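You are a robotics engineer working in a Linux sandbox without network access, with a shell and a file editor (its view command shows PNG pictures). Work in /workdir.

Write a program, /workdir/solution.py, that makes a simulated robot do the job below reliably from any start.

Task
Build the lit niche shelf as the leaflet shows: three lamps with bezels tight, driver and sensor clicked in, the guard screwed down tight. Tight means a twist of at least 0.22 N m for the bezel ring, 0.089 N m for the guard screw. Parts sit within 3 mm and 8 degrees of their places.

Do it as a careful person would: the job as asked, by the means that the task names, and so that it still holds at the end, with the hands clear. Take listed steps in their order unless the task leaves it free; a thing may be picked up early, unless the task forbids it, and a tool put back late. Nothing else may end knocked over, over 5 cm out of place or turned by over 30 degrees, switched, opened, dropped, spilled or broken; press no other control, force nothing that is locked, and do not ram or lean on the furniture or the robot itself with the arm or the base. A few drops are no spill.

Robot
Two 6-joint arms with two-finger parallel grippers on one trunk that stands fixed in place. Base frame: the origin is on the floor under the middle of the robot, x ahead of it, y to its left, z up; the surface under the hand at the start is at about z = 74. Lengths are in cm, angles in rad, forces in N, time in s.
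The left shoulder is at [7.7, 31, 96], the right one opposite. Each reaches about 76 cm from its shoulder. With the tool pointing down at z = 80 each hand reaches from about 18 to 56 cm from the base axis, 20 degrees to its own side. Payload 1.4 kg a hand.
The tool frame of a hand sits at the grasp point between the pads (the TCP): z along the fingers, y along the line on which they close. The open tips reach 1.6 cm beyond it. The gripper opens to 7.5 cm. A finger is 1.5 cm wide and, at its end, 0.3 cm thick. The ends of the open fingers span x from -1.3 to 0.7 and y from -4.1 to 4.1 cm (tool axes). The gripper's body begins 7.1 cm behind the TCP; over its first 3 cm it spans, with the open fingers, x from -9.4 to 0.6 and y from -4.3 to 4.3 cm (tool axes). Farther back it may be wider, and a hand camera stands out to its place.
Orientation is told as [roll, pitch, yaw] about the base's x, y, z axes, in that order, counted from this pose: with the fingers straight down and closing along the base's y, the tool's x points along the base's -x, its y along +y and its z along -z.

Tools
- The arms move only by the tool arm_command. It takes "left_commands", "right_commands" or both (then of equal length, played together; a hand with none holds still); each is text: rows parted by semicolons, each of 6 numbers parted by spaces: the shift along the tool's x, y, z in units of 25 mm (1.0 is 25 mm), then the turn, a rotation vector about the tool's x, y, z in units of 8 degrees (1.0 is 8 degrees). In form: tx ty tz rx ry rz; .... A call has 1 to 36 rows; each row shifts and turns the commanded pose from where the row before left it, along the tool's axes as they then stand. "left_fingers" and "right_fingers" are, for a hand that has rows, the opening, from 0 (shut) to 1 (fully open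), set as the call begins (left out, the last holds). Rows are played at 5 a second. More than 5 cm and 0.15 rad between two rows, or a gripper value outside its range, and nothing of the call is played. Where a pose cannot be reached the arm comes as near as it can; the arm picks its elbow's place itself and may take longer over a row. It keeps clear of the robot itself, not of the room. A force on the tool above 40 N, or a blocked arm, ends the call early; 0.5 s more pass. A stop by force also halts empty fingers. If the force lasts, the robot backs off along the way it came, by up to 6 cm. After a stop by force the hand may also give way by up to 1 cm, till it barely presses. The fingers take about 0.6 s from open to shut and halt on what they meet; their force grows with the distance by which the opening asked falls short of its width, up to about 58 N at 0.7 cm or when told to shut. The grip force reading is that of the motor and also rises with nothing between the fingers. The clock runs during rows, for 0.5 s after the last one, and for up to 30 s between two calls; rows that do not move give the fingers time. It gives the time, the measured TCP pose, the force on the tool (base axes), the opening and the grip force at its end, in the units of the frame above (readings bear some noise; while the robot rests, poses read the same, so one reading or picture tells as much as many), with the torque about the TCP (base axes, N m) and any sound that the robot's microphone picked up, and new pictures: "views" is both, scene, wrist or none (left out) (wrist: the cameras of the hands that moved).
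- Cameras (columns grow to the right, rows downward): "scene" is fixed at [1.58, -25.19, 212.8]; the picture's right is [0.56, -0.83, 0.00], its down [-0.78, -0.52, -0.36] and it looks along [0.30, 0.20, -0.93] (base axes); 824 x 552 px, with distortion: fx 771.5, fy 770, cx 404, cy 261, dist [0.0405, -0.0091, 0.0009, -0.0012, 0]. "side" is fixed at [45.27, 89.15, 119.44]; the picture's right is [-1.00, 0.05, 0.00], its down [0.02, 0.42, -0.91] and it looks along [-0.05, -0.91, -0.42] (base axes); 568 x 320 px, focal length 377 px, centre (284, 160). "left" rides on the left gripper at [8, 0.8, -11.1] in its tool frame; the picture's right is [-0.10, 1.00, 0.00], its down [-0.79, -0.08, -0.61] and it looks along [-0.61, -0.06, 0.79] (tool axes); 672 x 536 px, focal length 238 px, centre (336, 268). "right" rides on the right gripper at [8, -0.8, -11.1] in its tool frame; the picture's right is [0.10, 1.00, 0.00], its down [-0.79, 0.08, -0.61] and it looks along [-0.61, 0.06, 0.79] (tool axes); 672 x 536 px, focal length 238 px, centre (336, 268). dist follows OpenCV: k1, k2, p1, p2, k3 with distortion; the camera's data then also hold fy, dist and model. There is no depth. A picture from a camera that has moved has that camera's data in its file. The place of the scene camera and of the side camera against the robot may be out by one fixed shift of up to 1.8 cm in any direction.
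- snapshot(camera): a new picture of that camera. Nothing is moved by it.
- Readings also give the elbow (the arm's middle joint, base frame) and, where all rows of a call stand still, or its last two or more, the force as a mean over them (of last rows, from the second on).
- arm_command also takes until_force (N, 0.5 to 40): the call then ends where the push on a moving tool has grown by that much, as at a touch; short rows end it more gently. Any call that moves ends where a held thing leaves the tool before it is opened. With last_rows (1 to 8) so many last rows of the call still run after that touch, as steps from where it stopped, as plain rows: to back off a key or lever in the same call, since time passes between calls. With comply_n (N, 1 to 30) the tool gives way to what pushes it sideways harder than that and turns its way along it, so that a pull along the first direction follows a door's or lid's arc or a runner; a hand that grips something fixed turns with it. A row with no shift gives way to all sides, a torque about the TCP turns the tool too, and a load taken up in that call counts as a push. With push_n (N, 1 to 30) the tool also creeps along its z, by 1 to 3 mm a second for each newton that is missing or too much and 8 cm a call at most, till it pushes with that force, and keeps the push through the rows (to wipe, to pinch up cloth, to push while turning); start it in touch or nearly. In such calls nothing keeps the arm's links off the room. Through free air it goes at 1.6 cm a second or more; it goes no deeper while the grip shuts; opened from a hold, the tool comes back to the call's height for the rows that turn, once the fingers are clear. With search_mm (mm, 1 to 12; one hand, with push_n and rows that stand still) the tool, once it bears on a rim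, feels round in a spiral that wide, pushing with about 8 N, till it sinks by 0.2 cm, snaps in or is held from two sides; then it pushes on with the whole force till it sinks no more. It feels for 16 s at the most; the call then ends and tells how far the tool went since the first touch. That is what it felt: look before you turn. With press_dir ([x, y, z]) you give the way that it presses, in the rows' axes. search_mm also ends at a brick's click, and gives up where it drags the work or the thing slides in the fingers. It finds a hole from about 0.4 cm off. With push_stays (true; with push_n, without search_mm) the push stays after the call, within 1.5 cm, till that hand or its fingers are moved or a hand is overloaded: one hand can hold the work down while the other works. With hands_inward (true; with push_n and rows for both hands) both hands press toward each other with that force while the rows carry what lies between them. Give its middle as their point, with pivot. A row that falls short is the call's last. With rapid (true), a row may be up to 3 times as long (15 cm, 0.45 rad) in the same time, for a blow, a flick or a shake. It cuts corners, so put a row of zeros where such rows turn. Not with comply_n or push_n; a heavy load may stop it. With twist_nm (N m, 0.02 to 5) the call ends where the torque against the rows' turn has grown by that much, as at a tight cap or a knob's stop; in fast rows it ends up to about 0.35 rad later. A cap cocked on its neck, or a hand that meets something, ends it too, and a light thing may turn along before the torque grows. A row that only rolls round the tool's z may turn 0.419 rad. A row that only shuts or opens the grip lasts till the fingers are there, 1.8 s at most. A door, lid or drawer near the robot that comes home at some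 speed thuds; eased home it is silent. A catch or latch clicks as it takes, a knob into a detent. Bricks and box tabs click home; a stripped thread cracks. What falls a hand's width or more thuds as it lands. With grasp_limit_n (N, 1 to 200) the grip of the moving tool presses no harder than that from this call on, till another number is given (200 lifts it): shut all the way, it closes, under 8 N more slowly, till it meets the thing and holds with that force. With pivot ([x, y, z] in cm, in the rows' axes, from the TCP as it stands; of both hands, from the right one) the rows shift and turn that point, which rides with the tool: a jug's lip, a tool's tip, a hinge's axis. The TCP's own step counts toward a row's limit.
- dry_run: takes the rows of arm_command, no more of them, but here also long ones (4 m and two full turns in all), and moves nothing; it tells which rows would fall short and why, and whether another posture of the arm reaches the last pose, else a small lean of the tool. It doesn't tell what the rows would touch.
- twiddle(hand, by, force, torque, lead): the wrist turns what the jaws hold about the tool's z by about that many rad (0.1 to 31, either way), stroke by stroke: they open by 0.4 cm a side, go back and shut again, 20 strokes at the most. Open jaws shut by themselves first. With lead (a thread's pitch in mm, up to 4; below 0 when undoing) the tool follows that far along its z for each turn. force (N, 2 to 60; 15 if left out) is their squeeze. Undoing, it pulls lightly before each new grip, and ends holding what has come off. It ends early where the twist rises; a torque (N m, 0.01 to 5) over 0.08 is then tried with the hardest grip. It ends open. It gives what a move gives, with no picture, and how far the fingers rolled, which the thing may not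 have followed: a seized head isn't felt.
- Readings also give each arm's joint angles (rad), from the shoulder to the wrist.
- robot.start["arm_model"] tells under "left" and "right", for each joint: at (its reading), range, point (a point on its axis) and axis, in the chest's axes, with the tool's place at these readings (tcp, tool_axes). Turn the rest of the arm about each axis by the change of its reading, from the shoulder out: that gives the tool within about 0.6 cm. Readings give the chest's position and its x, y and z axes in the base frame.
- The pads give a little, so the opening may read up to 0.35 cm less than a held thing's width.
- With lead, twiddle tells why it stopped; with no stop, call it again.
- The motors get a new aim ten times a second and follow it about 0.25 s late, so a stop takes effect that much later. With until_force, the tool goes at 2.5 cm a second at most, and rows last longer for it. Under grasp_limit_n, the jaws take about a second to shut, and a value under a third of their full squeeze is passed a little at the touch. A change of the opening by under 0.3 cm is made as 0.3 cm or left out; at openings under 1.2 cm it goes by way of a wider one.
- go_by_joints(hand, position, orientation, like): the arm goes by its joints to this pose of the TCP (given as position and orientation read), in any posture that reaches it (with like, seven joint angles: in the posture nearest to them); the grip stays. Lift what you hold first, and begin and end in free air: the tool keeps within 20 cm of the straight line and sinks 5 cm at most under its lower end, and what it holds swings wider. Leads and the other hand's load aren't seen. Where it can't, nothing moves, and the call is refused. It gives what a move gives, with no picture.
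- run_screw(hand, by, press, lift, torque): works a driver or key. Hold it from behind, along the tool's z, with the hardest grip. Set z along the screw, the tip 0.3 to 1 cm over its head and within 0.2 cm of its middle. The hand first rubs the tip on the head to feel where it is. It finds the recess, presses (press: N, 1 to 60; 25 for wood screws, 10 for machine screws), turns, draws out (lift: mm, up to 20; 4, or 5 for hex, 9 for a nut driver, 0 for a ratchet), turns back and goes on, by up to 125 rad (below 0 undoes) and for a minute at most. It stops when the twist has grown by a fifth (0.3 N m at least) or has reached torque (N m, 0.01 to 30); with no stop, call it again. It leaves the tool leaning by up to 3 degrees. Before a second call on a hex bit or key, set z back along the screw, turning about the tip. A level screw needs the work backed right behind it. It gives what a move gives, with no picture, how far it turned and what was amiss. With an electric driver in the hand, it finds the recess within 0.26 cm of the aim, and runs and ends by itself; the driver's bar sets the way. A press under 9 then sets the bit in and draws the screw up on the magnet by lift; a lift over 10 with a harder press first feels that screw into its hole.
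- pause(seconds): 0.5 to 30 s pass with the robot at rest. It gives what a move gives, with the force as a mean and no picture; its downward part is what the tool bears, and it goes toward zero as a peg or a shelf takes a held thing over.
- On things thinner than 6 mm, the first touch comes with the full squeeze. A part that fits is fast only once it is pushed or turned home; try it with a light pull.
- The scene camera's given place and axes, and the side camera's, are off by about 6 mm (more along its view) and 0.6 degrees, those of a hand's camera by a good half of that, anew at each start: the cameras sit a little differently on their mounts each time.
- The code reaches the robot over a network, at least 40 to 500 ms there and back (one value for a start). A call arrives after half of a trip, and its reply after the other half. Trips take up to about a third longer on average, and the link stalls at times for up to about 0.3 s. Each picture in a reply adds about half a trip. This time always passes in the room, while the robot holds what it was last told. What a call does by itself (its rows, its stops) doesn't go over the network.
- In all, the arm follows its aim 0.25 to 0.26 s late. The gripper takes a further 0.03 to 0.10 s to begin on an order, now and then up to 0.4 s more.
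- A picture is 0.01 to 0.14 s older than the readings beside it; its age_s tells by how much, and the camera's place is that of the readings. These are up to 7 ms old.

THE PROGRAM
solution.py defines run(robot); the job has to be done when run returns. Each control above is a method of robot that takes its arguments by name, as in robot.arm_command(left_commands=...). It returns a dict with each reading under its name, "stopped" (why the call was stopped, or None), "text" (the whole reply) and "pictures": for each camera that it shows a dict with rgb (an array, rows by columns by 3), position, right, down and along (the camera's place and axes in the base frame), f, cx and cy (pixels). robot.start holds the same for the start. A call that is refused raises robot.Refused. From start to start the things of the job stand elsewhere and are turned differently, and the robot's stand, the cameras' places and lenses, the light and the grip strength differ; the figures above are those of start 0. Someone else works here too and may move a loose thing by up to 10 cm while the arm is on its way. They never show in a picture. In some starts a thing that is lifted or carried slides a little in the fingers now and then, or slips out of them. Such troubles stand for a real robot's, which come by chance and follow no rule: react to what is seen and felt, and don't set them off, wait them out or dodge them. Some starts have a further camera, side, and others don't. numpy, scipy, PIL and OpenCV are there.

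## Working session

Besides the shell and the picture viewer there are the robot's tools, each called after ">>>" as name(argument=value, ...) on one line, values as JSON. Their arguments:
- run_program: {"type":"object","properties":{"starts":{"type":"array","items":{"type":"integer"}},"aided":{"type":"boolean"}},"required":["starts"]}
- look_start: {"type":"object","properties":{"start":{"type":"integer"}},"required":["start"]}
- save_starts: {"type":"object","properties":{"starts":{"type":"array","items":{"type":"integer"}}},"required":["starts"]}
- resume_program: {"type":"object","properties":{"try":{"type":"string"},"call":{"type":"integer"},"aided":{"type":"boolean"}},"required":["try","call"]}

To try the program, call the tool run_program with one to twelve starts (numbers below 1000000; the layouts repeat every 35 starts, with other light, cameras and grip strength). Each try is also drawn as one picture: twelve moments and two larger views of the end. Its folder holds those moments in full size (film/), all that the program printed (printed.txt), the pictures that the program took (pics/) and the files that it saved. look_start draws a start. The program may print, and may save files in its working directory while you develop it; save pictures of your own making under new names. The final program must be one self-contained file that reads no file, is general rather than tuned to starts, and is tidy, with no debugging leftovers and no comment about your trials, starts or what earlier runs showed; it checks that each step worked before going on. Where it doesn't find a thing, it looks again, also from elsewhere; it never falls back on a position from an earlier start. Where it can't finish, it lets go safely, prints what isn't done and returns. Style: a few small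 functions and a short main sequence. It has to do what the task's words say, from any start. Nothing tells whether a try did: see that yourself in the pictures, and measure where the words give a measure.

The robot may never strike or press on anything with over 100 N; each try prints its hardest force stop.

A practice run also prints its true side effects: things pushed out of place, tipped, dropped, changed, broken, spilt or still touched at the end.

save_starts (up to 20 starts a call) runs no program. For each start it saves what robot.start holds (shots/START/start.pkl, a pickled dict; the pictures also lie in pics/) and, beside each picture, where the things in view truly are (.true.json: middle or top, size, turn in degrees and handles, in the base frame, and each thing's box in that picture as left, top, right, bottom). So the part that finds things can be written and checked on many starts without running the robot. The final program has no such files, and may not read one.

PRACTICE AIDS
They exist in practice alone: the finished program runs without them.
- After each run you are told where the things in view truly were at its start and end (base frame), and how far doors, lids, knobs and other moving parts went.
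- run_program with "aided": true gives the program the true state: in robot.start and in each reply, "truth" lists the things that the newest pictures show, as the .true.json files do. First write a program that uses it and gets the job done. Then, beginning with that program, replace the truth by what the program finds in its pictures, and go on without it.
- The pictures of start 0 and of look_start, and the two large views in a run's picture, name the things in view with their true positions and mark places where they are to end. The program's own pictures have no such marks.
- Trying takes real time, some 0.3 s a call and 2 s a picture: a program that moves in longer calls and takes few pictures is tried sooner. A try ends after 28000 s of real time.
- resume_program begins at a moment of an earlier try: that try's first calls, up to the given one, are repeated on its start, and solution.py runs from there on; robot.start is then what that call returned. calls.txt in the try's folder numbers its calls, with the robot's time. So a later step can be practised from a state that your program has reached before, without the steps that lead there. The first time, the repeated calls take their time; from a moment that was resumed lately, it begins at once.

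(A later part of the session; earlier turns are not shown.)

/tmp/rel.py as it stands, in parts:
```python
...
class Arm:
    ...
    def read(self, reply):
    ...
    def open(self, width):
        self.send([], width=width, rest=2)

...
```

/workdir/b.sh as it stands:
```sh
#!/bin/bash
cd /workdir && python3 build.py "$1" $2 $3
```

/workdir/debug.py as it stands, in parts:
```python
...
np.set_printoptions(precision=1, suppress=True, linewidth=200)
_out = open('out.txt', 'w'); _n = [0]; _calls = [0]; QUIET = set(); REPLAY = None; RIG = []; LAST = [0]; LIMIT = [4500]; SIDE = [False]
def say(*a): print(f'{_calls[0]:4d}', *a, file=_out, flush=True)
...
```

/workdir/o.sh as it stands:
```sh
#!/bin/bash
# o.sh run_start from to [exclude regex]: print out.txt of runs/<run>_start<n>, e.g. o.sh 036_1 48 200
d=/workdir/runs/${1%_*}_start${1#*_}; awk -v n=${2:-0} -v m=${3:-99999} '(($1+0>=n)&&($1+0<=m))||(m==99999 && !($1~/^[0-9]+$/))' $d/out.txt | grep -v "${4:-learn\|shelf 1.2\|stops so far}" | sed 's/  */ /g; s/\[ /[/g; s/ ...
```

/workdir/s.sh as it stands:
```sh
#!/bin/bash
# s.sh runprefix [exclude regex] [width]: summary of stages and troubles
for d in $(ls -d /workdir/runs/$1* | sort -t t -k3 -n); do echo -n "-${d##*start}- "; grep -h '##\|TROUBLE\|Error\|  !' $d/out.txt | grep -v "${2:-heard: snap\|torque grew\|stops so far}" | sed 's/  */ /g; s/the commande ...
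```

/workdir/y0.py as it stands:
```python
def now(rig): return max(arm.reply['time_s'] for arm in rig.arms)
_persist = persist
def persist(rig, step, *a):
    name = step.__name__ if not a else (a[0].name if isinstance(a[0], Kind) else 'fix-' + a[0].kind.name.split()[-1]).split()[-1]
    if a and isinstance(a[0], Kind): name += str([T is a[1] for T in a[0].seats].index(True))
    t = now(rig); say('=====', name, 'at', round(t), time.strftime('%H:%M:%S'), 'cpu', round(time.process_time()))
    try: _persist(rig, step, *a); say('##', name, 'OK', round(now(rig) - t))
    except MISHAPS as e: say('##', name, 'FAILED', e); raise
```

```bash
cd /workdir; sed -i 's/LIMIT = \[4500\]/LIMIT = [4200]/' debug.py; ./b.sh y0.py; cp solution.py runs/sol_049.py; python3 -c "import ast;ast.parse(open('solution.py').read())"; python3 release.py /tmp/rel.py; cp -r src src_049
```

```text
unused in spots {'score'}
2415 lines; longest 145
```

>>> run_program(starts=[70,71,72,73,74,75,76,77,78,79,80,81], aided=true)

```text
start 70: the program ran to its end; ended at 2971 s after 1305 calls; force stops 0; side effects: none; picture: runs/049_start70/film.png
truly, at the start (base frame, cm): niche shelf middle [49.8, -0.9, 75.4], turned -8.0 degrees; lamp housing middle [37.5, 40.0, 76.2], turned -90.0 degrees; light module middle [47.8, 38.8, 76.2], turned 115.0 degrees; diffuser middle [61.2, 41.1, 75.3], turned -63.0 degrees; lamp housing middle [37.5, 31.0, 76.2], turned -90.0 degrees; light module middle [48.3, 15.4, 75.2], turned 24.0 degrees; diffuser middle [59.3, 31.1, 75.5], turned 105.0 degrees; lamp housing middle [37.5, 22.0, 76.2], turned -90.0 degrees; light module middle [47.2, 22.0, 76.2], turned -90.0 degrees; diffuser middle [60.9, 17.5, 75.1], turned -72.0 degrees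; driver guard middle [51.6, -27.6, 75.5], turned -93.0 degrees; bezel ring middle [37.7, -22.4, 76.0], turned 82.0 degrees; bezel ring middle [36.3, -30.0, 76.0], turned -93.0 degrees; bezel ring middle [32.5, -43.3, 75.7], turned -165.0 degrees; plug-in driver middle [44.6, -25.2, 76.6], turned -93.0 degrees; touch sensor middle [50.3, -47.8, 75.1], turned 146.0 degrees
truly, at the end (base frame, cm): niche shelf middle [33.5, 0.1, 75.4], turned 91.0 degrees; lamp housing middle [37.2, -9.4, 76.7], turned 90.0 degrees; light module middle [37.5, 9.8, 77.7], turned 91.0 degrees; diffuser middle [37.5, 9.9, 78.6], turned -56.0 degrees; lamp housing middle [37.0, 0.1, 76.7], turned 90.0 degrees; light module middle [37.8, -9.4, 77.7], turned 90.0 degrees; diffuser middle [37.7, 0.1, 78.6], turned 42.0 degrees; lamp housing middle [36.8, 9.8, 76.7], turned 91.0 degrees; light module middle [37.7, 0.2, 77.7], turned -90.0 degrees; diffuser middle [37.8, -9.5, 78.6], turned -99.0 degrees; driver guard middle [28.7, -3.1, 77.4], turned -89.0 degrees; bezel ring middle [37.8, -9.4, 78.3], turned -10.0 degrees; bezel ring middle [37.7, 0.1, 78.3], turned -170.0 degrees; bezel ring middle [37.5, 9.8, 78.3], turned -10.0 degrees; plug-in driver middle [28.7, -3.2, 76.2], turned 91.0 degrees; touch sensor middle [28.5, 10.8, 76.7], turned 66.0 degrees

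start 71: the program ran to its end; ended at 4206 s after 1485 calls; force stops 0; side effects: none; picture: runs/049_start71/film.png
truly, at the start (base frame, cm): niche shelf middle [36.1, 4.7, 75.4], turned -86.0 degrees; lamp housing middle [21.6, 46.4, 76.3], turned -97.0 degrees; light module middle [37.2, 45.0, 76.2], turned -90.0 degrees; diffuser middle [51.9, 46.2, 75.2], turned -177.0 degrees; lamp housing middle [42.6, 26.8, 76.2], turned 95.0 degrees; light module middle [53.2, 36.5, 75.2], turned -42.0 degrees; diffuser middle [45.2, 36.0, 75.5], turned -90.0 degrees; lamp housing middle [27.5, 27.0, 76.2], turned -90.0 degrees; light module middle [34.8, 26.6, 76.1], turned -15.0 degrees; diffuser middle [62.3, 27.9, 74.6], turned 95.0 degrees; driver guard middle [41.1, -22.8, 75.5], turned -90.0 degrees; bezel ring middle [26.0, -17.0, 76.0], turned -90.0 degrees; bezel ring middle [50.6, -10.4, 75.6], turned 85.0 degrees; bezel ring middle [21.5, -39.2, 75.7], turned 128.0 degrees; plug-in driver middle [34.0, -20.8, 76.6], turned -90.0 degrees; touch sensor middle [24.3, -25.0, 76.0], turned -169.0 degrees
truly, at the end (base frame, cm): niche shelf middle [32.0, 4.5, 75.4], turned -88.0 degrees; lamp housing middle [28.9, -5.3, 76.7], turned -87.0 degrees; light module middle [27.8, 4.4, 77.7], turned 92.0 degrees; diffuser middle [32.5, 53.9, 74.6], turned 91.0 degrees; lamp housing middle [28.0, 14.0, 76.7], turned -88.0 degrees; light module middle [28.3, -5.3, 77.7], turned -87.0 degrees; diffuser middle [28.3, -5.2, 78.6], turned 113.0 degrees; lamp housing middle [28.5, 4.4, 76.7], turned -88.0 degrees; light module middle [27.3, 14.0, 77.7], turned 92.0 degrees; diffuser middle [25.4, 13.9, 78.7], turned -113.0 degrees; driver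 guard middle [41.1, -22.8, 75.5], turned -90.0 degrees; bezel ring middle [36.0, -43.7, 75.1], turned -94.0 degrees; bezel ring middle [50.6, -10.4, 75.6], turned 85.0 degrees; bezel ring middle [21.5, -39.2, 75.7], turned 128.0 degrees; plug-in driver middle [34.0, -20.8, 76.6], turned -90.0 degrees; touch sensor middle [24.3, -25.0, 76.0], turned -169.0 degrees
EXC

start 72: the program ran to its end; ended at 3309 s after 1327 calls; force stops 0; side effects: none; picture: runs/049_start72/film.png
truly, at the start (base frame, cm): niche shelf middle [43.2, 0.5, 75.4], turned -4.0 degrees; lamp housing middle [32.4, 44.2, 76.2], turned -90.0 degrees; light module middle [42.2, 44.1, 76.2], turned -90.0 degrees; diffuser middle [59.5, 43.6, 74.6], turned 178.0 degrees; lamp housing middle [32.4, 35.2, 76.2], turned -90.0 degrees; light module middle [42.1, 35.1, 76.2], turned -90.0 degrees; diffuser middle [52.2, 35.5, 75.5], turned -61.0 degrees; lamp housing middle [32.3, 26.2, 76.2], turned -90.0 degrees; light module middle [43.2, 23.2, 76.1], turned 98.0 degrees; diffuser middle [57.4, 25.8, 75.1], turned 126.0 degrees; driver guard middle [46.1, -22.8, 75.5], turned -90.0 degrees; bezel ring middle [32.5, -14.5, 76.0], turned 100.0 degrees; bezel ring middle [31.0, -26.0, 76.0], turned -90.0 degrees; bezel ring middle [26.8, -39.7, 75.7], turned 9.0 degrees; plug-in driver middle [39.0, -20.8, 76.6], turned -90.0 degrees; touch sensor middle [42.2, -37.8, 76.0], turned -22.0 degrees
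truly, at the end (base frame, cm): niche shelf middle [31.5, 5.3, 75.4], turned 88.0 degrees; lamp housing middle [35.3, 14.8, 76.7], turned 88.0 degrees; light module middle [36.0, 14.8, 77.7], turned -92.0 degrees; diffuser middle [35.7, 5.1, 78.6], turned 112.0 degrees; lamp housing middle [34.8, -4.4, 76.7], turned 88.0 degrees; light module middle [35.7, 5.2, 77.7], turned -91.0 degrees; diffuser middle [36.0, 14.8, 78.6], turned 38.0 degrees; lamp housing middle [35.1, 5.2, 76.7], turned 88.0 degrees; light module middle [35.5, -4.4, 77.7], turned 88.0 degrees; diffuser middle [35.5, -4.4, 78.6], turned 52.0 degrees; driver guard middle [26.6, 2.3, 77.4], turned -91.0 degrees; bezel ring middle [35.7, 5.2, 78.3], turned 20.0 degrees; bezel ring middle [35.4, -4.4, 78.3], turned -178.0 degrees; bezel ring middle [36.0, 14.8, 78.3], turned -102.0 degrees; plug-in driver middle [26.6, 2.2, 76.2], turned 88.0 degrees; touch sensor middle [27.0, 16.2, 76.7], turned 48.0 degrees

start 73: the program ran to its end; ended at 3190 s after 1350 calls; force stops 0; side effects: none; picture: runs/049_start73/film.png
truly, at the start (base frame, cm): niche shelf middle [43.4, 1.5, 75.4], turned -2.0 degrees; lamp housing middle [20.3, 42.2, 75.8], turned 110.0 degrees; light module middle [37.4, 39.0, 76.2], turned 83.0 degrees; diffuser middle [50.1, 39.1, 75.5], turned 66.0 degrees; lamp housing middle [27.5, 31.0, 76.2], turned -90.0 degrees; light module middle [37.2, 31.0, 76.2], turned -90.0 degrees; diffuser middle [45.2, 31.0, 75.5], turned -90.0 degrees; lamp housing middle [27.5, 22.0, 76.2], turned -90.0 degrees; light module middle [37.2, 18.0, 75.9], turned -12.0 degrees; diffuser middle [58.3, 19.6, 74.6], turned 152.0 degrees; driver guard middle [41.1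, -27.8, 75.5], turned -90.0 degrees; bezel ring middle [26.8, -15.7, 75.6], turned 66.0 degrees; bezel ring middle [26.0, -31.0, 76.0], turned -90.0 degrees; bezel ring middle [22.3, -41.0, 76.0], turned -104.0 degrees; plug-in driver middle [34.0, -25.8, 76.6], turned -90.0 degrees; touch sensor middle [49.6, -44.6, 75.1], turned 135.0 degrees
truly, at the end (base frame, cm): niche shelf middle [31.8, 0.9, 75.4], turned 91.0 degrees; lamp housing middle [35.3, 10.5, 76.7], turned 90.0 degrees; light module middle [36.0, 10.5, 77.7], turned 89.0 degrees; diffuser middle [36.0, 10.5, 78.6], turned 9.0 degrees; lamp housing middle [35.4, 0.9, 76.7], turned 89.0 degrees; light module middle [36.0, 0.9, 77.7], turned -91.0 degrees; diffuser middle [36.1, 0.9, 78.6], turned -122.0 degrees; lamp housing middle [35.5, -8.7, 76.7], turned 89.0 degrees; light module middle [36.1, -8.7, 77.7], turned 89.0 degrees; diffuser middle [36.2, -8.7, 78.6], turned 94.0 degrees; driver guard middle [27.1, -2.3, 77.4], turned -89.0 degrees; bezel ring middle [36.1, -8.7, 78.3], turned -18.0 degrees; bezel ring middle [36.0, 0.9, 78.3], turned -74.0 degrees; bezel ring middle [36.0, 10.5, 78.3], turned -120.0 degrees; plug-in driver middle [27.1, -2.4, 76.2], turned 90.0 degrees; touch sensor middle [26.9, 11.6, 76.7], turned -56.0 degrees

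start 74: the program ran to its end; ended at 3985 s after 1691 calls; force stops 0; side effects: none; picture: runs/049_start74/film.png
truly, at the start (base frame, cm): niche shelf middle [46.4, 7.1, 75.4], turned 13.0 degrees; lamp housing middle [38.3, 52.3, 76.2], turned -92.0 degrees; light module middle [47.1, 52.6, 76.2], turned -2.0 degrees; diffuser middle [58.6, 49.5, 75.5], turned 15.0 degrees; lamp housing middle [38.0, 43.3, 76.2], turned -91.0 degrees; light module middle [47.8, 43.0, 76.2], turned -91.0 degrees; diffuser middle [55.7, 40.6, 75.5], turned 98.0 degrees; lamp housing middle [37.8, 34.3, 76.2], turned -91.0 degrees; light module middle [47.6, 34.0, 76.2], turned -91.0 degrees; diffuser middle [60.4, 29.9, 75.2], turned -88.0 degrees; driver guard middle [52.3, -18.6, 75.5], turned -91.0 degrees; bezel ring middle [38.3, -12.3, 76.0], turned -156.0 degrees; bezel ring middle [37.2, -21.6, 76.0], turned -91.0 degrees; bezel ring middle [40.4, -35.0, 75.9], turned 64.0 degrees; plug-in driver middle [45.3, -16.5, 76.6], turned -91.0 degrees; touch sensor middle [42.7, -26.7, 76.0], turned 117.0 degrees
truly, at the end (base frame, cm): niche shelf middle [35.7, 7.8, 75.4], turned 91.0 degrees; lamp housing middle [38.8, -39.0, 75.3], turned 90.0 degrees; light module middle [39.4, -39.0, 76.2], turned 91.0 degrees; diffuser middle [39.9, 7.8, 78.6], turned 173.0 degrees; lamp housing middle [39.2, 7.8, 76.7], turned 90.0 degrees; light module middle [39.9, 7.8, 77.7], turned 90.0 degrees; diffuser middle [40.3, -12.8, 75.8], turned 174.0 degrees; lamp housing middle [39.6, -12.9, 77.6], turned -91.0 degrees; light module middle [40.2, -12.9, 76.6], turned -91.0 degrees; diffuser middle [39.4, -39.0, 77.1], turned -34.0 degrees; driver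 guard middle [53.3, -20.1, 75.5], turned -94.0 degrees; bezel ring middle [40.2, -12.9, 76.0], turned 155.0 degrees; bezel ring middle [39.9, 7.8, 78.3], turned -79.0 degrees; bezel ring middle [39.4, -39.0, 77.3], turned 93.0 degrees; plug-in driver middle [44.1, -19.4, 76.4], turned 176.0 degrees; touch sensor middle [42.8, -26.8, 76.0], turned 117.0 degrees
Stopped: the right arm was stopped: stopped in row 10 (right hand): the arm was blocked; the commanded pose is now the measured one
Not done: seating a lamp housing, seating a light module, seating a diffuser, seating a bezel ring, fastening a bezel ring, seating a touch sensor, fastening a touch sensor, seating a plug-in driver, fastening a plug-in driver, seating a driver guard, seating a guard screw, seating a guard screw, fastening a guard screw, fastening a guard screw

start 75: the program ran to its end; ended at 3403 s after 1472 calls; force stops 0; side effects: none; picture: runs/049_start75/film.png
truly, at the start (base frame, cm): niche shelf middle [58.1, -3.7, 75.4], turned -171.0 degrees; lamp housing middle [40.8, 39.7, 76.2], turned -86.0 degrees; light module middle [55.2, 43.3, 76.1], turned 122.0 degrees; diffuser middle [75.5, 28.8, 74.6], turned -18.0 degrees; lamp housing middle [41.4, 30.7, 76.2], turned -86.0 degrees; light module middle [51.2, 31.4, 76.2], turned -86.0 degrees; diffuser middle [59.1, 32.0, 75.5], turned -86.0 degrees; lamp housing middle [42.1, 21.8, 76.2], turned -86.0 degrees; light module middle [51.8, 22.5, 76.2], turned -86.0 degrees; diffuser middle [66.2, 17.4, 74.6], turned -51.0 degrees; driver guard middle [56.3, -27.7, 75.5], turned -90.0 degrees; bezel ring middle [41.1, -22.0, 76.0], turned -90.0 degrees; bezel ring middle [41.2, -31.0, 76.0], turned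 -90.0 degrees; bezel ring middle [36.5, -44.0, 75.7], turned 21.0 degrees; plug-in driver middle [49.1, -25.7, 76.6], turned -90.0 degrees; touch sensor middle [47.8, -42.1, 76.0], turned 51.0 degrees
truly, at the end (base frame, cm): niche shelf middle [41.6, 0.2, 75.4], turned 100.0 degrees; lamp housing middle [43.4, 10.2, 76.7], turned 100.0 degrees; light module middle [44.0, 10.3, 77.7], turned 100.0 degrees; diffuser middle [45.8, 0.9, 78.6], turned -96.0 degrees; lamp housing middle [45.1, 0.8, 76.7], turned 100.0 degrees; light module middle [45.7, 0.9, 77.7], turned -79.0 degrees; diffuser middle [44.0, 10.3, 78.6], turned -122.0 degrees; lamp housing middle [46.8, -8.6, 76.7], turned 101.0 degrees; light module middle [47.5, -8.4, 77.7], turned -79.0 degrees; diffuser middle [47.5, -8.4, 78.6], turned 51.0 degrees; driver guard middle [37.5, -3.8, 77.4], turned -80.0 degrees; bezel ring middle [47.4, -8.5, 78.3], turned 161.0 degrees; bezel ring middle [45.7, 0.9, 78.3], turned 177.0 degrees; bezel ring middle [44.0, 10.3, 78.3], turned -167.0 degrees; plug-in driver middle [37.5, -3.9, 76.2], turned 100.0 degrees; touch sensor middle [34.9, 9.9, 76.7], turned 157.0 degrees

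start 76: the program ran to its end; ended at 4207 s after 1761 calls; force stops 0; side effects: none; picture: runs/049_start76/film.png
truly, at the start (base frame, cm): niche shelf middle [52.9, 12.1, 75.4], turned 2.0 degrees; lamp housing middle [41.6, 49.6, 76.2], turned -86.0 degrees; light module middle [50.2, 54.3, 75.5], turned 112.0 degrees; diffuser middle [59.3, 50.7, 75.5], turned -86.0 degrees; lamp housing middle [42.2, 40.6, 76.2], turned -86.0 degrees; light module middle [54.4, 41.4, 76.1], turned 57.0 degrees; diffuser middle [62.8, 41.9, 75.5], turned -23.0 degrees; lamp housing middle [42.8, 31.6, 76.2], turned -86.0 degrees; light module middle [56.0, 32.3, 76.1], turned -114.0 degrees; diffuser middle [62.8, 33.4, 75.5], turned -87.0 degrees; driver guard middle [56.1, -17.8, 75.5], turned -90.0 degrees; bezel ring middle [41.0, -12.0, 76.0], turned -90.0 degrees; bezel ring middle [41.0, -21.0, 76.0], turned -90.0 degrees; bezel ring middle [41.6, -32.8, 76.0], turned 109.0 degrees; plug-in driver middle [48.7, -18.7, 76.6], turned -92.0 degrees; touch sensor middle [49.5, -28.5, 76.1], turned -90.0 degrees
truly, at the end (base frame, cm): niche shelf middle [38.5, 10.3, 75.4], turned 89.0 degrees; lamp housing middle [41.9, 0.6, 76.7], turned 88.0 degrees; light module middle [42.8, 19.8, 77.7], turned 86.0 degrees; diffuser middle [42.8, 19.7, 78.6], turned -79.0 degrees; lamp housing middle [42.0, 10.2, 76.7], turned 88.0 degrees; light module middle [42.7, 10.2, 77.7], turned 88.0 degrees; diffuser middle [42.7, 10.1, 78.6], turned -82.0 degrees; lamp housing middle [42.2, 19.8, 76.7], turned 87.0 degrees; light module middle [42.5, 0.6, 77.7], turned -92.0 degrees; diffuser middle [42.5, 0.7, 78.6], turned -136.0 degrees; driver guard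 middle [33.6, 7.2, 77.4], turned -91.0 degrees; bezel ring middle [42.5, 0.6, 78.3], turned -107.0 degrees; bezel ring middle [42.6, 10.2, 78.3], turned -36.0 degrees; bezel ring middle [42.8, 19.8, 78.3], turned -141.0 degrees; plug-in driver middle [33.6, 7.2, 76.2], turned 89.0 degrees; touch sensor middle [33.8, 21.2, 76.7], turned -30.0 degrees
EXC

start 77: the program ran to its end; ended at 2983 s after 1287 calls; force stops 0; side effects: none; picture: runs/049_start77/film.png
truly, at the start (base frame, cm): niche shelf middle [44.6, 12.7, 75.4], turned 10.0 degrees; lamp housing middle [36.5, 48.3, 76.2], turned -88.0 degrees; light module middle [46.2, 48.7, 76.2], turned -88.0 degrees; diffuser middle [58.1, 49.9, 75.5], turned -122.0 degrees; lamp housing middle [36.8, 39.4, 76.2], turned -88.0 degrees; light module middle [46.5, 39.7, 76.2], turned -88.0 degrees; diffuser middle [54.5, 39.9, 75.5], turned -88.0 degrees; lamp housing middle [37.1, 30.4, 76.2], turned -88.0 degrees; light module middle [45.8, 26.8, 75.8], turned 179.0 degrees; diffuser middle [66.6, 34.4, 74.6], turned 46.0 degrees; driver guard middle [51.1, -17.8, 75.5], turned -90.0 degrees; bezel ring middle [36.0, -12.0, 76.0], turned -90.0 degrees; bezel ring middle [36.5, -22.4, 76.0], turned -90.0 degrees; bezel ring middle [34.2, -31.5, 76.0], turned 80.0 degrees; plug-in driver middle [44.0, -15.8, 76.6], turned -90.0 degrees; touch sensor middle [44.8, -38.5, 75.1], turned 165.0 degrees
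truly, at the end (base frame, cm): niche shelf middle [33.3, 8.2, 75.4], turned 91.0 degrees; lamp housing middle [36.7, 17.8, 76.7], turned 90.0 degrees; light module middle [37.3, 17.8, 77.7], turned -90.0 degrees; diffuser middle [37.6, 8.3, 78.6], turned 143.0 degrees; lamp housing middle [36.9, 8.2, 76.7], turned 90.0 degrees; light module middle [37.6, 8.2, 77.7], turned 91.0 degrees; diffuser middle [37.3, 17.8, 78.6], turned 44.0 degrees; lamp housing middle [37.1, -1.4, 76.7], turned 90.0 degrees; light module middle [37.8, -1.4, 77.7], turned -91.0 degrees; diffuser middle [37.8, -1.4, 78.6], turned 46.0 degrees; driver guard middle [28.6, 4.8, 77.4], turned -89.0 degrees; bezel ring middle [37.7, -1.4, 78.3], turned 161.0 degrees; bezel ring middle [37.5, 8.2, 78.3], turned 162.0 degrees; bezel ring middle [37.3, 17.8, 78.3], turned 78.0 degrees; plug-in driver middle [28.6, 4.9, 76.2], turned 91.0 degrees; touch sensor middle [28.3, 18.9, 76.7], turned 100.0 degrees

start 78: the program ran to its end; ended at 3117 s after 1383 calls; force stops 1, the hardest at 40 N; side effects: none; picture: runs/049_start78/film.png
truly, at the start (base frame, cm): niche shelf middle [45.8, -0.8, 75.4], turned -89.0 degrees; lamp housing middle [32.0, 44.4, 76.1], turned -117.0 degrees; light module middle [47.8, 44.1, 75.8], turned -171.0 degrees; diffuser middle [55.2, 40.0, 75.5], turned -90.0 degrees; lamp housing middle [37.5, 31.0, 76.2], turned -90.0 degrees; light module middle [56.5, 33.3, 76.1], turned 100.0 degrees; diffuser middle [53.7, 24.6, 75.5], turned -103.0 degrees; lamp housing middle [37.5, 22.0, 76.2], turned -90.0 degrees; light module middle [59.3, 14.2, 75.2], turned -146.0 degrees; diffuser middle [67.7, 21.9, 74.6], turned 164.0 degrees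; driver guard middle [51.1, -33.8, 75.5], turned 97.0 degrees; bezel ring middle [60.3, -15.3, 75.1], turned 116.0 degrees; bezel ring middle [36.0, -31.0, 76.0], turned -90.0 degrees; bezel ring middle [34.0, -44.2, 75.9], turned -29.0 degrees; plug-in driver middle [44.0, -25.8, 76.6], turned -90.0 degrees; touch sensor middle [33.1, -37.1, 76.0], turned -36.0 degrees
truly, at the end (base frame, cm): niche shelf middle [33.7, 0.4, 75.4], turned -89.0 degrees; lamp housing middle [30.3, -9.2, 76.7], turned -90.0 degrees; light module middle [29.7, -9.2, 77.7], turned 89.0 degrees; diffuser middle [29.7, -9.2, 78.6], turned 44.0 degrees; lamp housing middle [30.0, 9.9, 76.7], turned -88.0 degrees; light module middle [29.5, 0.4, 77.7], turned -90.0 degrees; diffuser middle [29.3, 9.9, 78.6], turned -125.0 degrees; lamp housing middle [30.1, 0.4, 76.7], turned -90.0 degrees; light module middle [29.4, 9.8, 77.7], turned 90.0 degrees; diffuser middle [29.5, 0.3, 78.6], turned -38.0 degrees; driver guard middle [38.5, 3.6, 77.4], turned -89.0 degrees; bezel ring middle [29.5, 0.4, 78.3], turned -50.0 degrees; bezel ring middle [29.4, 9.9, 78.3], turned -14.0 degrees; bezel ring middle [29.6, -9.2, 78.3], turned -4.0 degrees; plug-in driver middle [38.5, 3.6, 76.2], turned -89.0 degrees; touch sensor middle [38.6, -10.4, 76.7], turned -5.0 degrees

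start 79: the program ran to its end; ended at 3302 s after 1418 calls; force stops 1, the hardest at 40 N; side effects: none; picture: runs/049_start79/film.png
truly, at the start (base frame, cm): niche shelf middle [49.2, 6.3, 75.4], turned -5.0 degrees; lamp housing middle [37.7, 50.9, 76.2], turned -90.0 degrees; light module middle [47.5, 50.8, 76.2], turned -90.0 degrees; diffuser middle [60.2, 50.6, 75.5], turned 119.0 degrees; lamp housing middle [37.7, 41.9, 76.2], turned -90.0 degrees; light module middle [47.3, 43.9, 76.2], turned 81.0 degrees; diffuser middle [58.8, 41.0, 75.5], turned -18.0 degrees; lamp housing middle [37.6, 32.9, 76.2], turned -90.0 degrees; light module middle [62.4, 24.9, 75.2], turned 14.0 degrees; diffuser middle [55.4, 32.8, 75.5], turned -90.0 degrees; driver guard middle [50.3, -22.2, 75.5], turned -82.0 degrees; bezel ring middle [36.0, -12.0, 76.0], turned -90.0 degrees; bezel ring middle [37.0, -20.0, 76.0], turned -66.0 degrees; bezel ring middle [33.6, -33.8, 75.8], turned -143.0 degrees; plug-in driver middle [44.0, -15.8, 76.6], turned -90.0 degrees; touch sensor middle [41.8, -32.4, 76.0], turned -95.0 degrees
truly, at the end (base frame, cm): niche shelf middle [33.1, 10.3, 75.4], turned 92.0 degrees; lamp housing middle [36.4, 20.0, 76.7], turned 92.0 degrees; light module middle [37.3, 10.5, 77.7], turned 95.0 degrees; diffuser middle [37.1, 20.0, 78.6], turned 150.0 degrees; lamp housing middle [36.7, 10.4, 76.7], turned 93.0 degrees; light module middle [37.1, 20.0, 77.7], turned 93.0 degrees; diffuser middle [37.4, 10.5, 78.6], turned -88.0 degrees; lamp housing middle [36.9, 0.9, 76.7], turned 93.0 degrees; light module middle [37.6, 0.9, 77.7], turned -87.0 degrees; diffuser middle [37.7, 0.8, 78.6], turned -159.0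 degrees; driver guard middle [28.4, 7.1, 77.4], turned -89.0 degrees; bezel ring middle [37.3, 10.5, 78.3], turned -106.0 degrees; bezel ring middle [37.6, 0.9, 78.3], turned -66.0 degrees; bezel ring middle [37.1, 20.1, 78.3], turned -139.0 degrees; plug-in driver middle [28.4, 7.0, 76.2], turned 92.0 degrees; touch sensor middle [28.0, 21.0, 76.7], turned -59.0 degrees

start 80: the program ran to its end; ended at 3085 s after 1383 calls; force stops 0; side effects: none; picture: runs/049_start80/film.png
truly, at the start (base frame, cm): niche shelf middle [48.4, 3.6, 75.4], turned 165.0 degrees; lamp housing middle [29.9, 46.3, 75.8], turned 50.0 degrees; light module middle [42.4, 47.3, 76.1], turned -39.0 degrees; diffuser middle [66.4, 39.5, 74.6], turned 34.0 degrees; lamp housing middle [37.5, 36.0, 76.2], turned -90.0 degrees; light module middle [45.7, 38.9, 76.1], turned 169.0 degrees; diffuser middle [58.3, 34.9, 75.5], turned 100.0 degrees; lamp housing middle [37.5, 27.0, 76.2], turned -90.0 degrees; light module middle [54.4, 20.5, 75.2], turned 41.0 degrees; diffuser middle [66.7, 27.6, 74.6], turned 55.0 degrees; driver guard middle [52.0, -24.5, 75.5], turned -97.0 degrees; bezel ring middle [37.7, -17.0, 76.0], turned -97.0 degrees; bezel ring middle [36.6, -25.9, 76.0], turned -97.0 degrees; bezel ring middle [35.6, -34.8, 76.0], turned -97.0 degrees; plug-in driver middle [45.2, -21.7, 76.6], turned -97.0 degrees; touch sensor middle [48.0, -35.6, 76.0], turned 175.0 degrees
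truly, at the end (base frame, cm): niche shelf middle [33.3, 3.9, 75.4], turned 89.0 degrees; lamp housing middle [37.1, 13.4, 76.7], turned 88.0 degrees; light module middle [37.5, 3.8, 77.7], turned -92.0 degrees; diffuser middle [37.8, 13.4, 78.6], turned 58.0 degrees; lamp housing middle [36.9, 3.8, 76.7], turned 88.0 degrees; light module middle [37.7, 13.4, 77.7], turned 89.0 degrees; diffuser middle [37.3, -5.6, 78.6], turned 53.0 degrees; lamp housing middle [36.7, -5.7, 76.7], turned 90.0 degrees; light module middle [37.3, -5.7, 77.7], turned 89.0 degrees; diffuser middle [37.5, 3.8, 78.6], turned 108.0 degrees; driver guard middle [28.5, 0.9, 77.4], turned -91.0 degrees; bezel ring middle [37.3, -5.7, 78.3], turned 157.0 degrees; bezel ring middle [37.5, 3.8, 78.3], turned -172.0 degrees; bezel ring middle [37.7, 13.4, 78.3], turned -94.0 degrees; plug-in driver middle [28.5, 0.8, 76.2], turned 89.0 degrees; touch sensor middle [28.7, 14.8, 76.7], turned -88.0 degrees

start 81: the program ran to its end; ended at 3993 s after 1483 calls; force stops 0; side effects: none; picture: runs/049_start81/film.png
truly, at the start (base frame, cm): niche shelf middle [56.2, 0.5, 75.4], turned 28.0 degrees; lamp housing middle [42.9, 39.4, 76.2], turned -90.0 degrees; light module middle [52.7, 39.4, 76.2], turned -90.0 degrees; diffuser middle [65.1, 38.9, 75.5], turned -89.0 degrees; lamp housing middle [43.0, 30.4, 76.2], turned -90.0 degrees; light module middle [52.7, 30.4, 76.2], turned -90.0 degrees; diffuser middle [60.7, 30.4, 75.5], turned -90.0 degrees; lamp housing middle [43.0, 21.4, 76.2], turned -90.0 degrees; light module middle [52.7, 21.4, 76.2], turned -90.0 degrees; diffuser middle [63.5, 23.4, 75.5], turned -67.0 degrees; driver guard middle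 [56.8, -24.3, 75.5], turned 89.0 degrees; bezel ring middle [41.4, -21.1, 76.0], turned -93.0 degrees; bezel ring middle [42.3, -29.9, 76.0], turned 91.0 degrees; bezel ring middle [40.2, -43.5, 75.9], turned 36.0 degrees; plug-in driver middle [49.2, -25.3, 76.6], turned -93.0 degrees; touch sensor middle [49.6, -42.5, 76.0], turned 3.0 degrees
truly, at the end (base frame, cm): niche shelf middle [37.7, -0.4, 75.4], turned 91.0 degrees; lamp housing middle [41.2, 9.3, 76.7], turned 91.0 degrees; light module middle [41.8, 9.3, 77.7], turned -89.0 degrees; diffuser middle [41.8, 9.4, 78.6], turned -79.0 degrees; lamp housing middle [41.3, -0.3, 76.7], turned 91.0 degrees; light module middle [42.0, -0.3, 77.7], turned -89.0 degrees; diffuser middle [42.0, -0.2, 78.6], turned -145.0 degrees; lamp housing middle [41.4, -9.9, 76.7], turned 91.0 degrees; light module middle [42.1, -9.9, 77.7], turned -90.0 degrees; diffuser middle [42.2, -9.9, 78.6], turned -105.0 degrees; driver guard middle [33.0, -3.6, 77.4], turned -89.0 degrees; bezel ring middle [42.0, -0.3, 78.3], turned -95.0 degrees; bezel ring middle [42.1, -9.9, 78.3], turned -2.0 degrees; bezel ring middle [41.8, 9.3, 78.3], turned 173.0 degrees; plug-in driver middle [33.0, -3.7, 76.2], turned 91.0 degrees; touch sensor middle [32.8, 10.3, 76.7], turned 74.0 degrees
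```

```bash
cd /workdir; ./s.sh 049 'heard: snap\|torque grew\|stops so far\|heard: click' 110 | sed 's/housing/h/g; s/module/m/g; s/diffuser/d/g; s/ring/r/g; s/fix-/F/g; s/TROUBLE/T/' | cut -c1-260
```

```text
-70- calibrate:41 move_shelf:92 h0:65 h1:67 h2:61 
 141 T the fingers did not get the light m
m0:119 m1:59 m2:58 d0:56 d1:72 d2:124 r0:54 Fr:153 r1:52 Fr:163 r2:66 Fr:162 
 741 T the touch sensor is not where it was
sensor0:186 Fsensor:28 driver0:63 Fdriver:34 guard0:64 
 904 T the fingers did not get the guard screw
screw0:219 screw1:128 Fscrew:398 Fscrew:378 
-71- calibrate:43 move_shelf:84 h0:64 h1:58 h2:83 m0:57 m1:63 m2:61 d0:136 d1:59 d2:73 
 361 T something lies in the seat of the bezel r
r0:227 
 448 T something lies in the seat of the d
d0:232 
 543 T no loose light m is in sight
m0:335 
 685 T no loose lamp h is in sight
 781 T no loose lamp h is in sight
 883 T no loose lamp h is in sight
 979 T no loose lamp h is in sight
1075 T no loose lamp h is in sight
1171 T no loose lamp h is in sight
1267 T no loose lamp h is in sight
1367 T no loose lamp h is in sight
1465 T no loose lamp h is in sight
 try: _persist(rig, step, *a); say('##', name, 'OK', round(now(rig) - t))
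 if reply.get('time_s', 0) > LIMIT[0]: raise KeyError('time limit')
KeyError: 'time limit'
-72- calibrate:46 move_shelf:100 h0:69 h1:65 h2:78 m0:65 m1:57 m2:63 d0:64 d1:60 d2:65 r0:81 Fr:181 r1:62 Fr:193 r2:70 Fr:190 sensor0:64 Fsensor:33 driver0:72 Fdriver:34 guard0:71 screw0:169 screw1:273 
1023 ! 2480.1 left [' the held thing left the tool; ']
Fscrew:486 Fscrew:586 
-73- calibrate:44 move_shelf:187 h0:61 h1:64 
 147 T the lamp h is not where it was
h2:128 m0:57 m1:58 m2:55 d0:61 d1:72 d2:83 r0:65 Fr:171 r1:52 Fr:177 
 614 T the bezel r is not where it was
r2:107 Fr:178 sensor0:131 Fsensor:30 driver0:66 Fdriver:28 guard0:60 screw0:135 screw1:184 Fscrew:419 Fscrew:506 
-74- calibrate:42 move_shelf:98 h0:62 h1:66 h2:60 m0:58 m1:67 m2:67 d0:59 d1:73 d2:65 r0:74 Fr:164 r1:59 Fr:166 
 558 T the bezel r is not where it was
 585 T the shelf is not where it was
 649 ! 1393.1 right [' the arm was blocked; ']
 649 T the right arm was stopped:  the arm was blocked; 
 678 T the bezel r has moved in the fingers
 735 T the shelf is not where it was
r2:463 
 764 T the d is not where it was
d2:118 
 902 ! 2008.0 right [' the arm was blocked; ']
 902 T the right arm was stopped:  the arm was blocked; 
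m2:374 
1012 ! 2298.5 right [' the arm was blocked; ']
1012 T the right arm was stopped:  the arm was blocked; 
1070 ! 2442.7 right [' the arm was blocked; ']
1070 T the right arm was stopped:  the arm was blocked; 
1132 ! 2602.3 right [' the arm was blocked; ']
1132 T the right arm was stopped:  the arm was blocked; 
1133 ! 2603.8 right [' the arm was blocked; ']
1133 T in recovery the right arm was stopped:  the arm was blocked; 
1195 ! 2765.1 right [' the arm was blocked; ']
1195 T the right arm was stopped:  the arm was blocked; 
1257 ! 2926.6 right [' the arm was blocked; ']
1257 T the right arm was stopped:  the arm was blocked; 
1354 ! 3174.4 right [' the arm was blocked; ']
1354 T the right arm was stopped:  the arm was blocked; 
1406 ! 3291.7 right [' the arm was blocked; ']
1406 T the right arm was stopped:  the arm was blocked; 
1462 ! 3430.2 right [' the arm was blocked; ']
1462 T the right arm was stopped:  the arm was blocked; 
1518 ! 3567.8 right [' the arm was blocked; ']
1518 T the right arm was stopped:  the arm was blocked; 
1574 ! 3704.9 right [' the arm was blocked; ']
1574 T the right arm was stopped:  the arm was blocked; 
1630 ! 3842.4 right [' the arm was blocked; ']
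1630 T the right arm was stopped:  the arm was blocked; 
1686 ! 3980.1 right [' the arm was blocked; ']
1686 T the right arm was stopped:  the arm was blocked; 
1691 h2 FAILED the right arm was stopped:  the arm was blocked; 
-75- calibrate:43 move_shelf:82 h0:62 h1:68 h2:62 m0:60 m1:67 
 201 T the light m does not sit right
m2:214 d0:108 d1:141 d2:58 r0:53 Fr:158 r1:80 Fr:169 r2:82 Fr:169 sensor0:158 Fsensor:34 driver0:63 Fdriver:28 guard0:68 
1001 ! 2235.0 right [' the held thing left the tool; ']
1001 T the right arm was stopped:  the held thing left the tool; 
screw0:341 screw1:132 Fscrew:497 Fscrew:398 
-76- calibrate:43 move_shelf:94 h0:67 h1:69 h2:62 m0:75 
 186 T the light m does not sit right
m1:175 
 297 T the light m does not go in
m2:230 d0:56 d1:57 d2:53 r0:54 Fr:172 r1:53 Fr:174 r2:66 Fr:172 sensor0:89 Fsensor:25 driver0:83 Fdriver:32 guard0:57 screw0:92 
1174 T the guard screw is not where it was
1471 T Error Traceback (most recent call last):
 raise ValueError(
ValueError: Number of samples, -1, must be non-negative.
1526 T the guard screw is not where it was
1577 T the guard screw is not where it was
 try: _persist(rig, step, *a); say('##', name, 'OK', round(now(rig) - t))
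 if reply.get('time_s', 0) > LIMIT[0]: raise KeyError('time limit')
KeyError: 'time limit'
-77- calibrate:40 move_shelf:91 h0:64 h1:57 h2:62 m0:63 m1:66 m2:64 d0:100 d1:59 d2:61 r0:63 Fr:159 r1:56 Fr:164 r2:55 Fr:164 sensor0:224 Fsensor:22 driver0:60 Fdriver:32 guard0:56 screw0:198 screw1:169 Fscrew:396 Fscrew:428 
-78- calibrate:42 move_shelf:93 h0:61 h1:57 h2:61 m0:63 m1:70 m2:71 d0:55 d1:114 d2:72 r0:86 Fr:166 r1:80 Fr:167 r2:57 Fr:157 sensor0:54 Fsensor:17 driver0:57 Fdriver:34 guard0:69 screw0:95 
 887 T the fingers did not get the guard screw
screw1:375 
1128 ! 2454.9 left [' the force on the tool passed its limit at 40 N (the readings are from after the stop); '
Fscrew:516 Fscrew:422 
-79- calibrate:43 move_shelf:94 h0:69 h1:67 h2:63 m0:60 m1:68 m2:64 d0:62 d1:56 d2:66 r0:108 Fr:178 r1:68 Fr:170 
 559 T the bezel r is not where it was
 580 T the bezel r is not where it was
r2:203 Fr:164 sensor0:64 Fsensor:35 driver0:68 Fdriver:34 guard0:54 
 866 T the guard screw is not where it was
 894 T the fingers did not get the guard screw
screw0:235 screw1:189 Fscrew:383 
1401 ! 3260.6 left [' the force on the tool passed its limit at 40 N (the readings are from after the stop); '
Fscrew:630 
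-80- calibrate:42 move_shelf:81 h0:66 h1:68 h2:56 m0:56 m1:60 m2:75 d0:59 d1:187 d2:149 r0:114 Fr:162 r1:58 Fr:168 r2:64 Fr:168 sensor0:60 Fsensor:27 driver0:63 Fdriver:32 guard0:59 screw0:86 screw1:223 Fscrew:392 Fscrew:503 
-81- calibrate:50 move_shelf:109 h0:74 h1:76 h2:76 m0:78 m1:71 m2:70 d0:65 d1:79 d2:114 r0:90 Fr:198 r1:74 Fr:198 r2:67 Fr:208 
 707 T the touch sensor is not where it was
 724 T the touch sensor is not where it was
 774 T the touch sensor is not where it was
sensor0:398 Fsensor:38 driver0:77 Fdriver:29 guard0:76 screw0:290 screw1:234 Fscrew:702 Fscrew:441 
```

```bash
cd /workdir; ./o.sh 049_71 205 470 'rehearse\|learn\|shelf [139]\|settle\|  back\|  hop\|stroke\|  end\|centre\|lowered' 150 | head -110
```

```text
 209 examine diffuser left [62.7 28.4 74.6] 0.97 [-0.2 -0.7 0.5] tilt 0.0
 209 plan diffuser [62.5 27.8 75.7] tilt 0.0 left direct 4.0 best 4.0 take 2.2 hand tilt 18.0 None
 211 track diffuser 1.0 [0.1 0.1 0.1] tilt 0.0
 214 track diffuser 0.92 [0. -0.2 -0.] tilt 0.0
 218 shut 4.76 30.9
 221 load False 0.84 38 [-1.7 -0.1 -1.3 -0. -0.2 -0.]
 225 load False 0.73 33 [0.2 0.1 -0.4 -0.1 -0.2 -0.]
 226 off seat [0.1 -1.3 5.3] [-0.3 -0.7 -0.2]
 228 load True 0.76 32 [6. 0.3 -7.5 1.7 -0.7 0.6]
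 228 off seat [-1. -6.9 12.4] [0.7 -2.1 -0.5]
 232 load False 0.6 25 [0.2 -0. -0.1 -0. -0.1 -0.]
 233 off seat [3.6 -1.4 13.5] [-2. -1.8 0.6]
 235 load False 0.63 26 [-0.8 -0.2 0.2 -0.1 0.1 -0.]
 235 off seat [3.1 -2.7 13.3] [-3.5 -1.9 1.2]
 239 load False 0.52 22 [0.4 0.2 0.1 -0.1 -0.1 -0.]
 240 off seat [-1.3 -2.9 5.6] [-1.1 -1.2 -0.2]
 242 load False 0.6 25 [1. -0. -0.4 0.1 -0.2 -0.]
 242 off seat [-1.1 -4.8 6.6] [-1.5 -1.7 -0.4]
 245 load True 0.59 29 [3.1 0.4 9.6 -1.1 -0.4 -0.4]
 246 off seat [-1. 0.4 2.8] [-1. -1.2 -0.1]
 248 load True 0.61 31 [2.5 -1. 0.4 0.2 -0.1 0.1]
 248 off seat [-1.3 -3.6 2.1] [-1.8 -1.4 -0.3]
 252 track diffuser 0.59 [-0.2 -0.3 0.6] tilt 0.0
 252 check diffuser [-1.8 -2.1 0.] 5.764201206529265 [0.1 0.1 -0.]
 252 ## diffuser0 OK 136
 252 ===== diffuser1 at 650 16:13:21 cpu 55
 257 examine diffuser left [52.1 47.2 74.6] 0.97 [0.2 -1.2 0.8] tilt 13.0
 257 plan diffuser [52.4 46. 76.] tilt 13.0 left direct 2.2 best 2.2 take 0.5 hand tilt 7.0 None
 259 track diffuser 0.98 [0. -0. 0.1] tilt 13.0
 262 track diffuser 0.97 [0. 0.1 -0.1] tilt 13.0
 265 shut 4.69 26.5
 268 load True 0.84 37 [-3.2 -0.1 1.6 0. -0.4 -0.]
 271 load False 0.86 38 [0. -0. -0. 0. -0. -0.]
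 272 off seat [0.8 -0.9 -0.9] [0.2 -0.2 0.3]
 273 load False 0.86 38 [0.1 -0. -0.1 -0. -0. 0.]
 273 off seat [-0.8 -2.2 -0.6] [0.1 -0.3 0.3]
 277 track diffuser 0.89 [-0. 0. -0.1] tilt 0.0
 277 check diffuser [-0.4 1.1 0.] -1.1204509918860595 [-0.3 0.2 -0.]
 277 ## diffuser1 OK 59
 277 ===== diffuser2 at 708 16:14:31 cpu 60
 282 examine diffuser left [25.1 5.8 77.4] 0.61 [1.7 -0. 1.8] tilt 0.0
 284 examine diffuser left [45.4 36.5 75.5] 0.98 [-0. -0.6 0.2] tilt 0.0
 284 plan diffuser [45.4 35.9 76.3] tilt 0.0 left direct 0.1 best 0.1 take 0.0 hand tilt 0.0 None
 286 track diffuser 0.92 [-0. 0. -0.] tilt 0.0
 289 track diffuser 0.97 [0.1 -0.1 -0.] tilt 0.0
 292 shut 4.72 31.3
 295 load True 0.98 42 [-2.2 0.1 -1.5 0.3 -0.3 0.]
 299 load False 0.91 39 [0.1 -0. -0.2 -0. -0.1 -0.]
 300 off seat [1.2 0.4 -1.] [-0. 0.1 0.2]
 301 load False 0.95 41 [0.1 -0. -0.1 -0.1 -0. -0.]
 301 off seat [0.4 0.2 -0.9] [0. 0.1 0.1]
 305 track diffuser 0.86 [0.1 -0.1 -0.2] tilt 0.0
 305 check diffuser [0.6 0.5 0.] -2.499837878878708 [-0. 0.1 -0.]
 305 ## diffuser2 OK 73
 305 ===== ring0 at 782 16:15:41 cpu 65
 310 examine bezel ring right [26. -17.5 76.] 0.95 [-0.2 0.7 0.1] tilt 0.0
 310 plan bezel ring [25.8 -16.9 77.3] tilt 0.0 right direct 1.0 best 1.0 take 0.3 hand tilt 6.0 None
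 312 track bezel ring 0.96 [0. -0. 0.] tilt 0.0
 314 track bezel ring 0.9 [-0.1 0.1 -0.] tilt 0.0
 317 shut 5.6 32.3
 321 load False 0.96 67 [-2.1 0. -0.3 0.3 0.1 -0.]
 325 load False 0.93 65 [0.2 -0. -0.4 -0. 0.2 0.]
 326 off seat [0.5 2.9 15.9] [-0.8 0.1 -0.]
 328 load False 0.87 61 [0.1 -0. -0.3 0. -0.3 -0.]
 328 off seat [-0.1 6.8 15.6] [-1.9 0.3 -0.]
 332 load False 0.9 63 [0.1 -0. -0.2 0.1 -0.2 -0.]
 333 off seat [0.2 2.7 14.9] [-1.5 -0. 0.1]
 335 load False 0.89 63 [0. 0. -0.3 0. -0.6 -0.]
 335 off seat [-1.2 5.3 14.9] [-2.3 0.1 -0.1]
 339 load False 0.9 64 [0.1 -0. -0.1 -0. -0.2 -0.]
 340 off seat [0.6 -0.6 16.1] [-1.4 0.3 -0.4]
 342 load False 0.9 64 [-0.1 0. -0.1 0. -0.4 -0.]
 342 off seat [-1. 1.1 17.2] [-1.7 0.2 -0.2]
 346 load False 0.9 64 [-0. -0. -0.1 0. -0.3 -0.]
 347 off seat [1.2 -2.2 17.9] [-0.2 0.1 -0.1]
 349 load False 0.86 61 [0.1 0.1 -0.1 -0.1 -0.2 -0.]
 349 off seat [0.1 -2.1 19.2] [-0.3 0. -0.2]
 353 load False 0.92 65 [-0.1 -0. -0. -0.2 -0.1 0.]
 354 off seat [0.2 -1. 18.2] [-0.2 0.4 0.1]
 356 load False 0.96 67 [-0. 0. -0. -0.1 0.1 0.]
 356 off seat [-0.4 -0.2 19.3] [-0.1 0.3 -0.1]
 358 load False 0.94 66 [0. -0. 0. -0. 0.1 0.]
 359 off seat [2.8 1.3 20.] [-0.6 0.8 0.1]
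 361 load False 0.94 66 [0. 0. 0.1 -0.1 0.3 0.]
 361 off seat [3.8 0.5 21.9] [-0.4 1.1 0.]
 361 TROUBLE something lies in the seat of the bezel ring
 372 scene shelf 0.5279329608938548
 372 scene shelf 0.5251396648044693
 375 examine bezel ring left [27.5 14.4 78.8] 0.36 [-2.2 0. -0.6] tilt 0.0
 379 examine bezel ring right [36.3 -44. 75.5] 0.97 [-0.1 -0. -0.] tilt 0.0
 384 track diffuser 0.36 [-0. 0.2 -0.7] tilt 0.0
 384 ## ring0 OK 227
 384 ===== diffuser0 at 1008 16:27:43 cpu 79
 389 examine diffuser left [27.4 14.4 78.6] 0.56 [-0.6 0.6 0.3] tilt 19.0
 391 examine diffuser left [24.8 5.6 77.4] 0.62 [1.9 0.3 1.7] tilt 0.0
 395 examine diffuser right [33.6 -18.2 75.5] 0.39 [2.2 1.9 -0.5] tilt 7.0
 397 examine diffuser right [33.6 -23.5 75.5] 0.34 [2. -0.5 -0.] tilt 15.0
 399 examine diffuser right [76.1 -21.5 74.6] 0.41 [-1.2 1.9 -0.8] tilt 20.0
 403 examine diffuser left [73.3 17.6 74.6] 0.2 [-1.6 -1.8 -0.9] tilt 11.0
 405 examine diffuser left [75.4 6.9 74.6] 0.47 [1.6 2.1 0.4] tilt 24.0
 407 examine diffuser left [80.4 10.2 74.6] 0.53 [-1.3 -2. -0.6] tilt 24.0
 411 examine diffuser right [74.6 -5. 74.6] 0.48 [-0.9 -2.2 -0.8] tilt 14.0
 415 examine diffuser left [78.7 22.9 74.6] 0.42 [1.7 -2.9 1.6] tilt 16.0
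 417 examine diffuser left [80.2 16.5 74.6] 0.39 [-1.6 0.7 1.6] tilt 0.0
 421 examine diffuser right [74.4 -0.4 74.6] 0.47 [-1.6 2.4 1.7] tilt 33.0
 421 plan diffuser [26.7 5.9 79.7] tilt 0.0 left direct 0.4 best 0.4 take 0.0 hand tilt 0.0 None
 425 track diffuser 0.62 [-0.1 -0.2 0.4] tilt 0.0
 428 track diffuser 0.61 [0. -0.1 -0.5] tilt 0.0
 431 shut 4.48 30.6
 434 load True 0.74 28 [-6.3 0.2 -6.6 0.3 -1. 0.]
```

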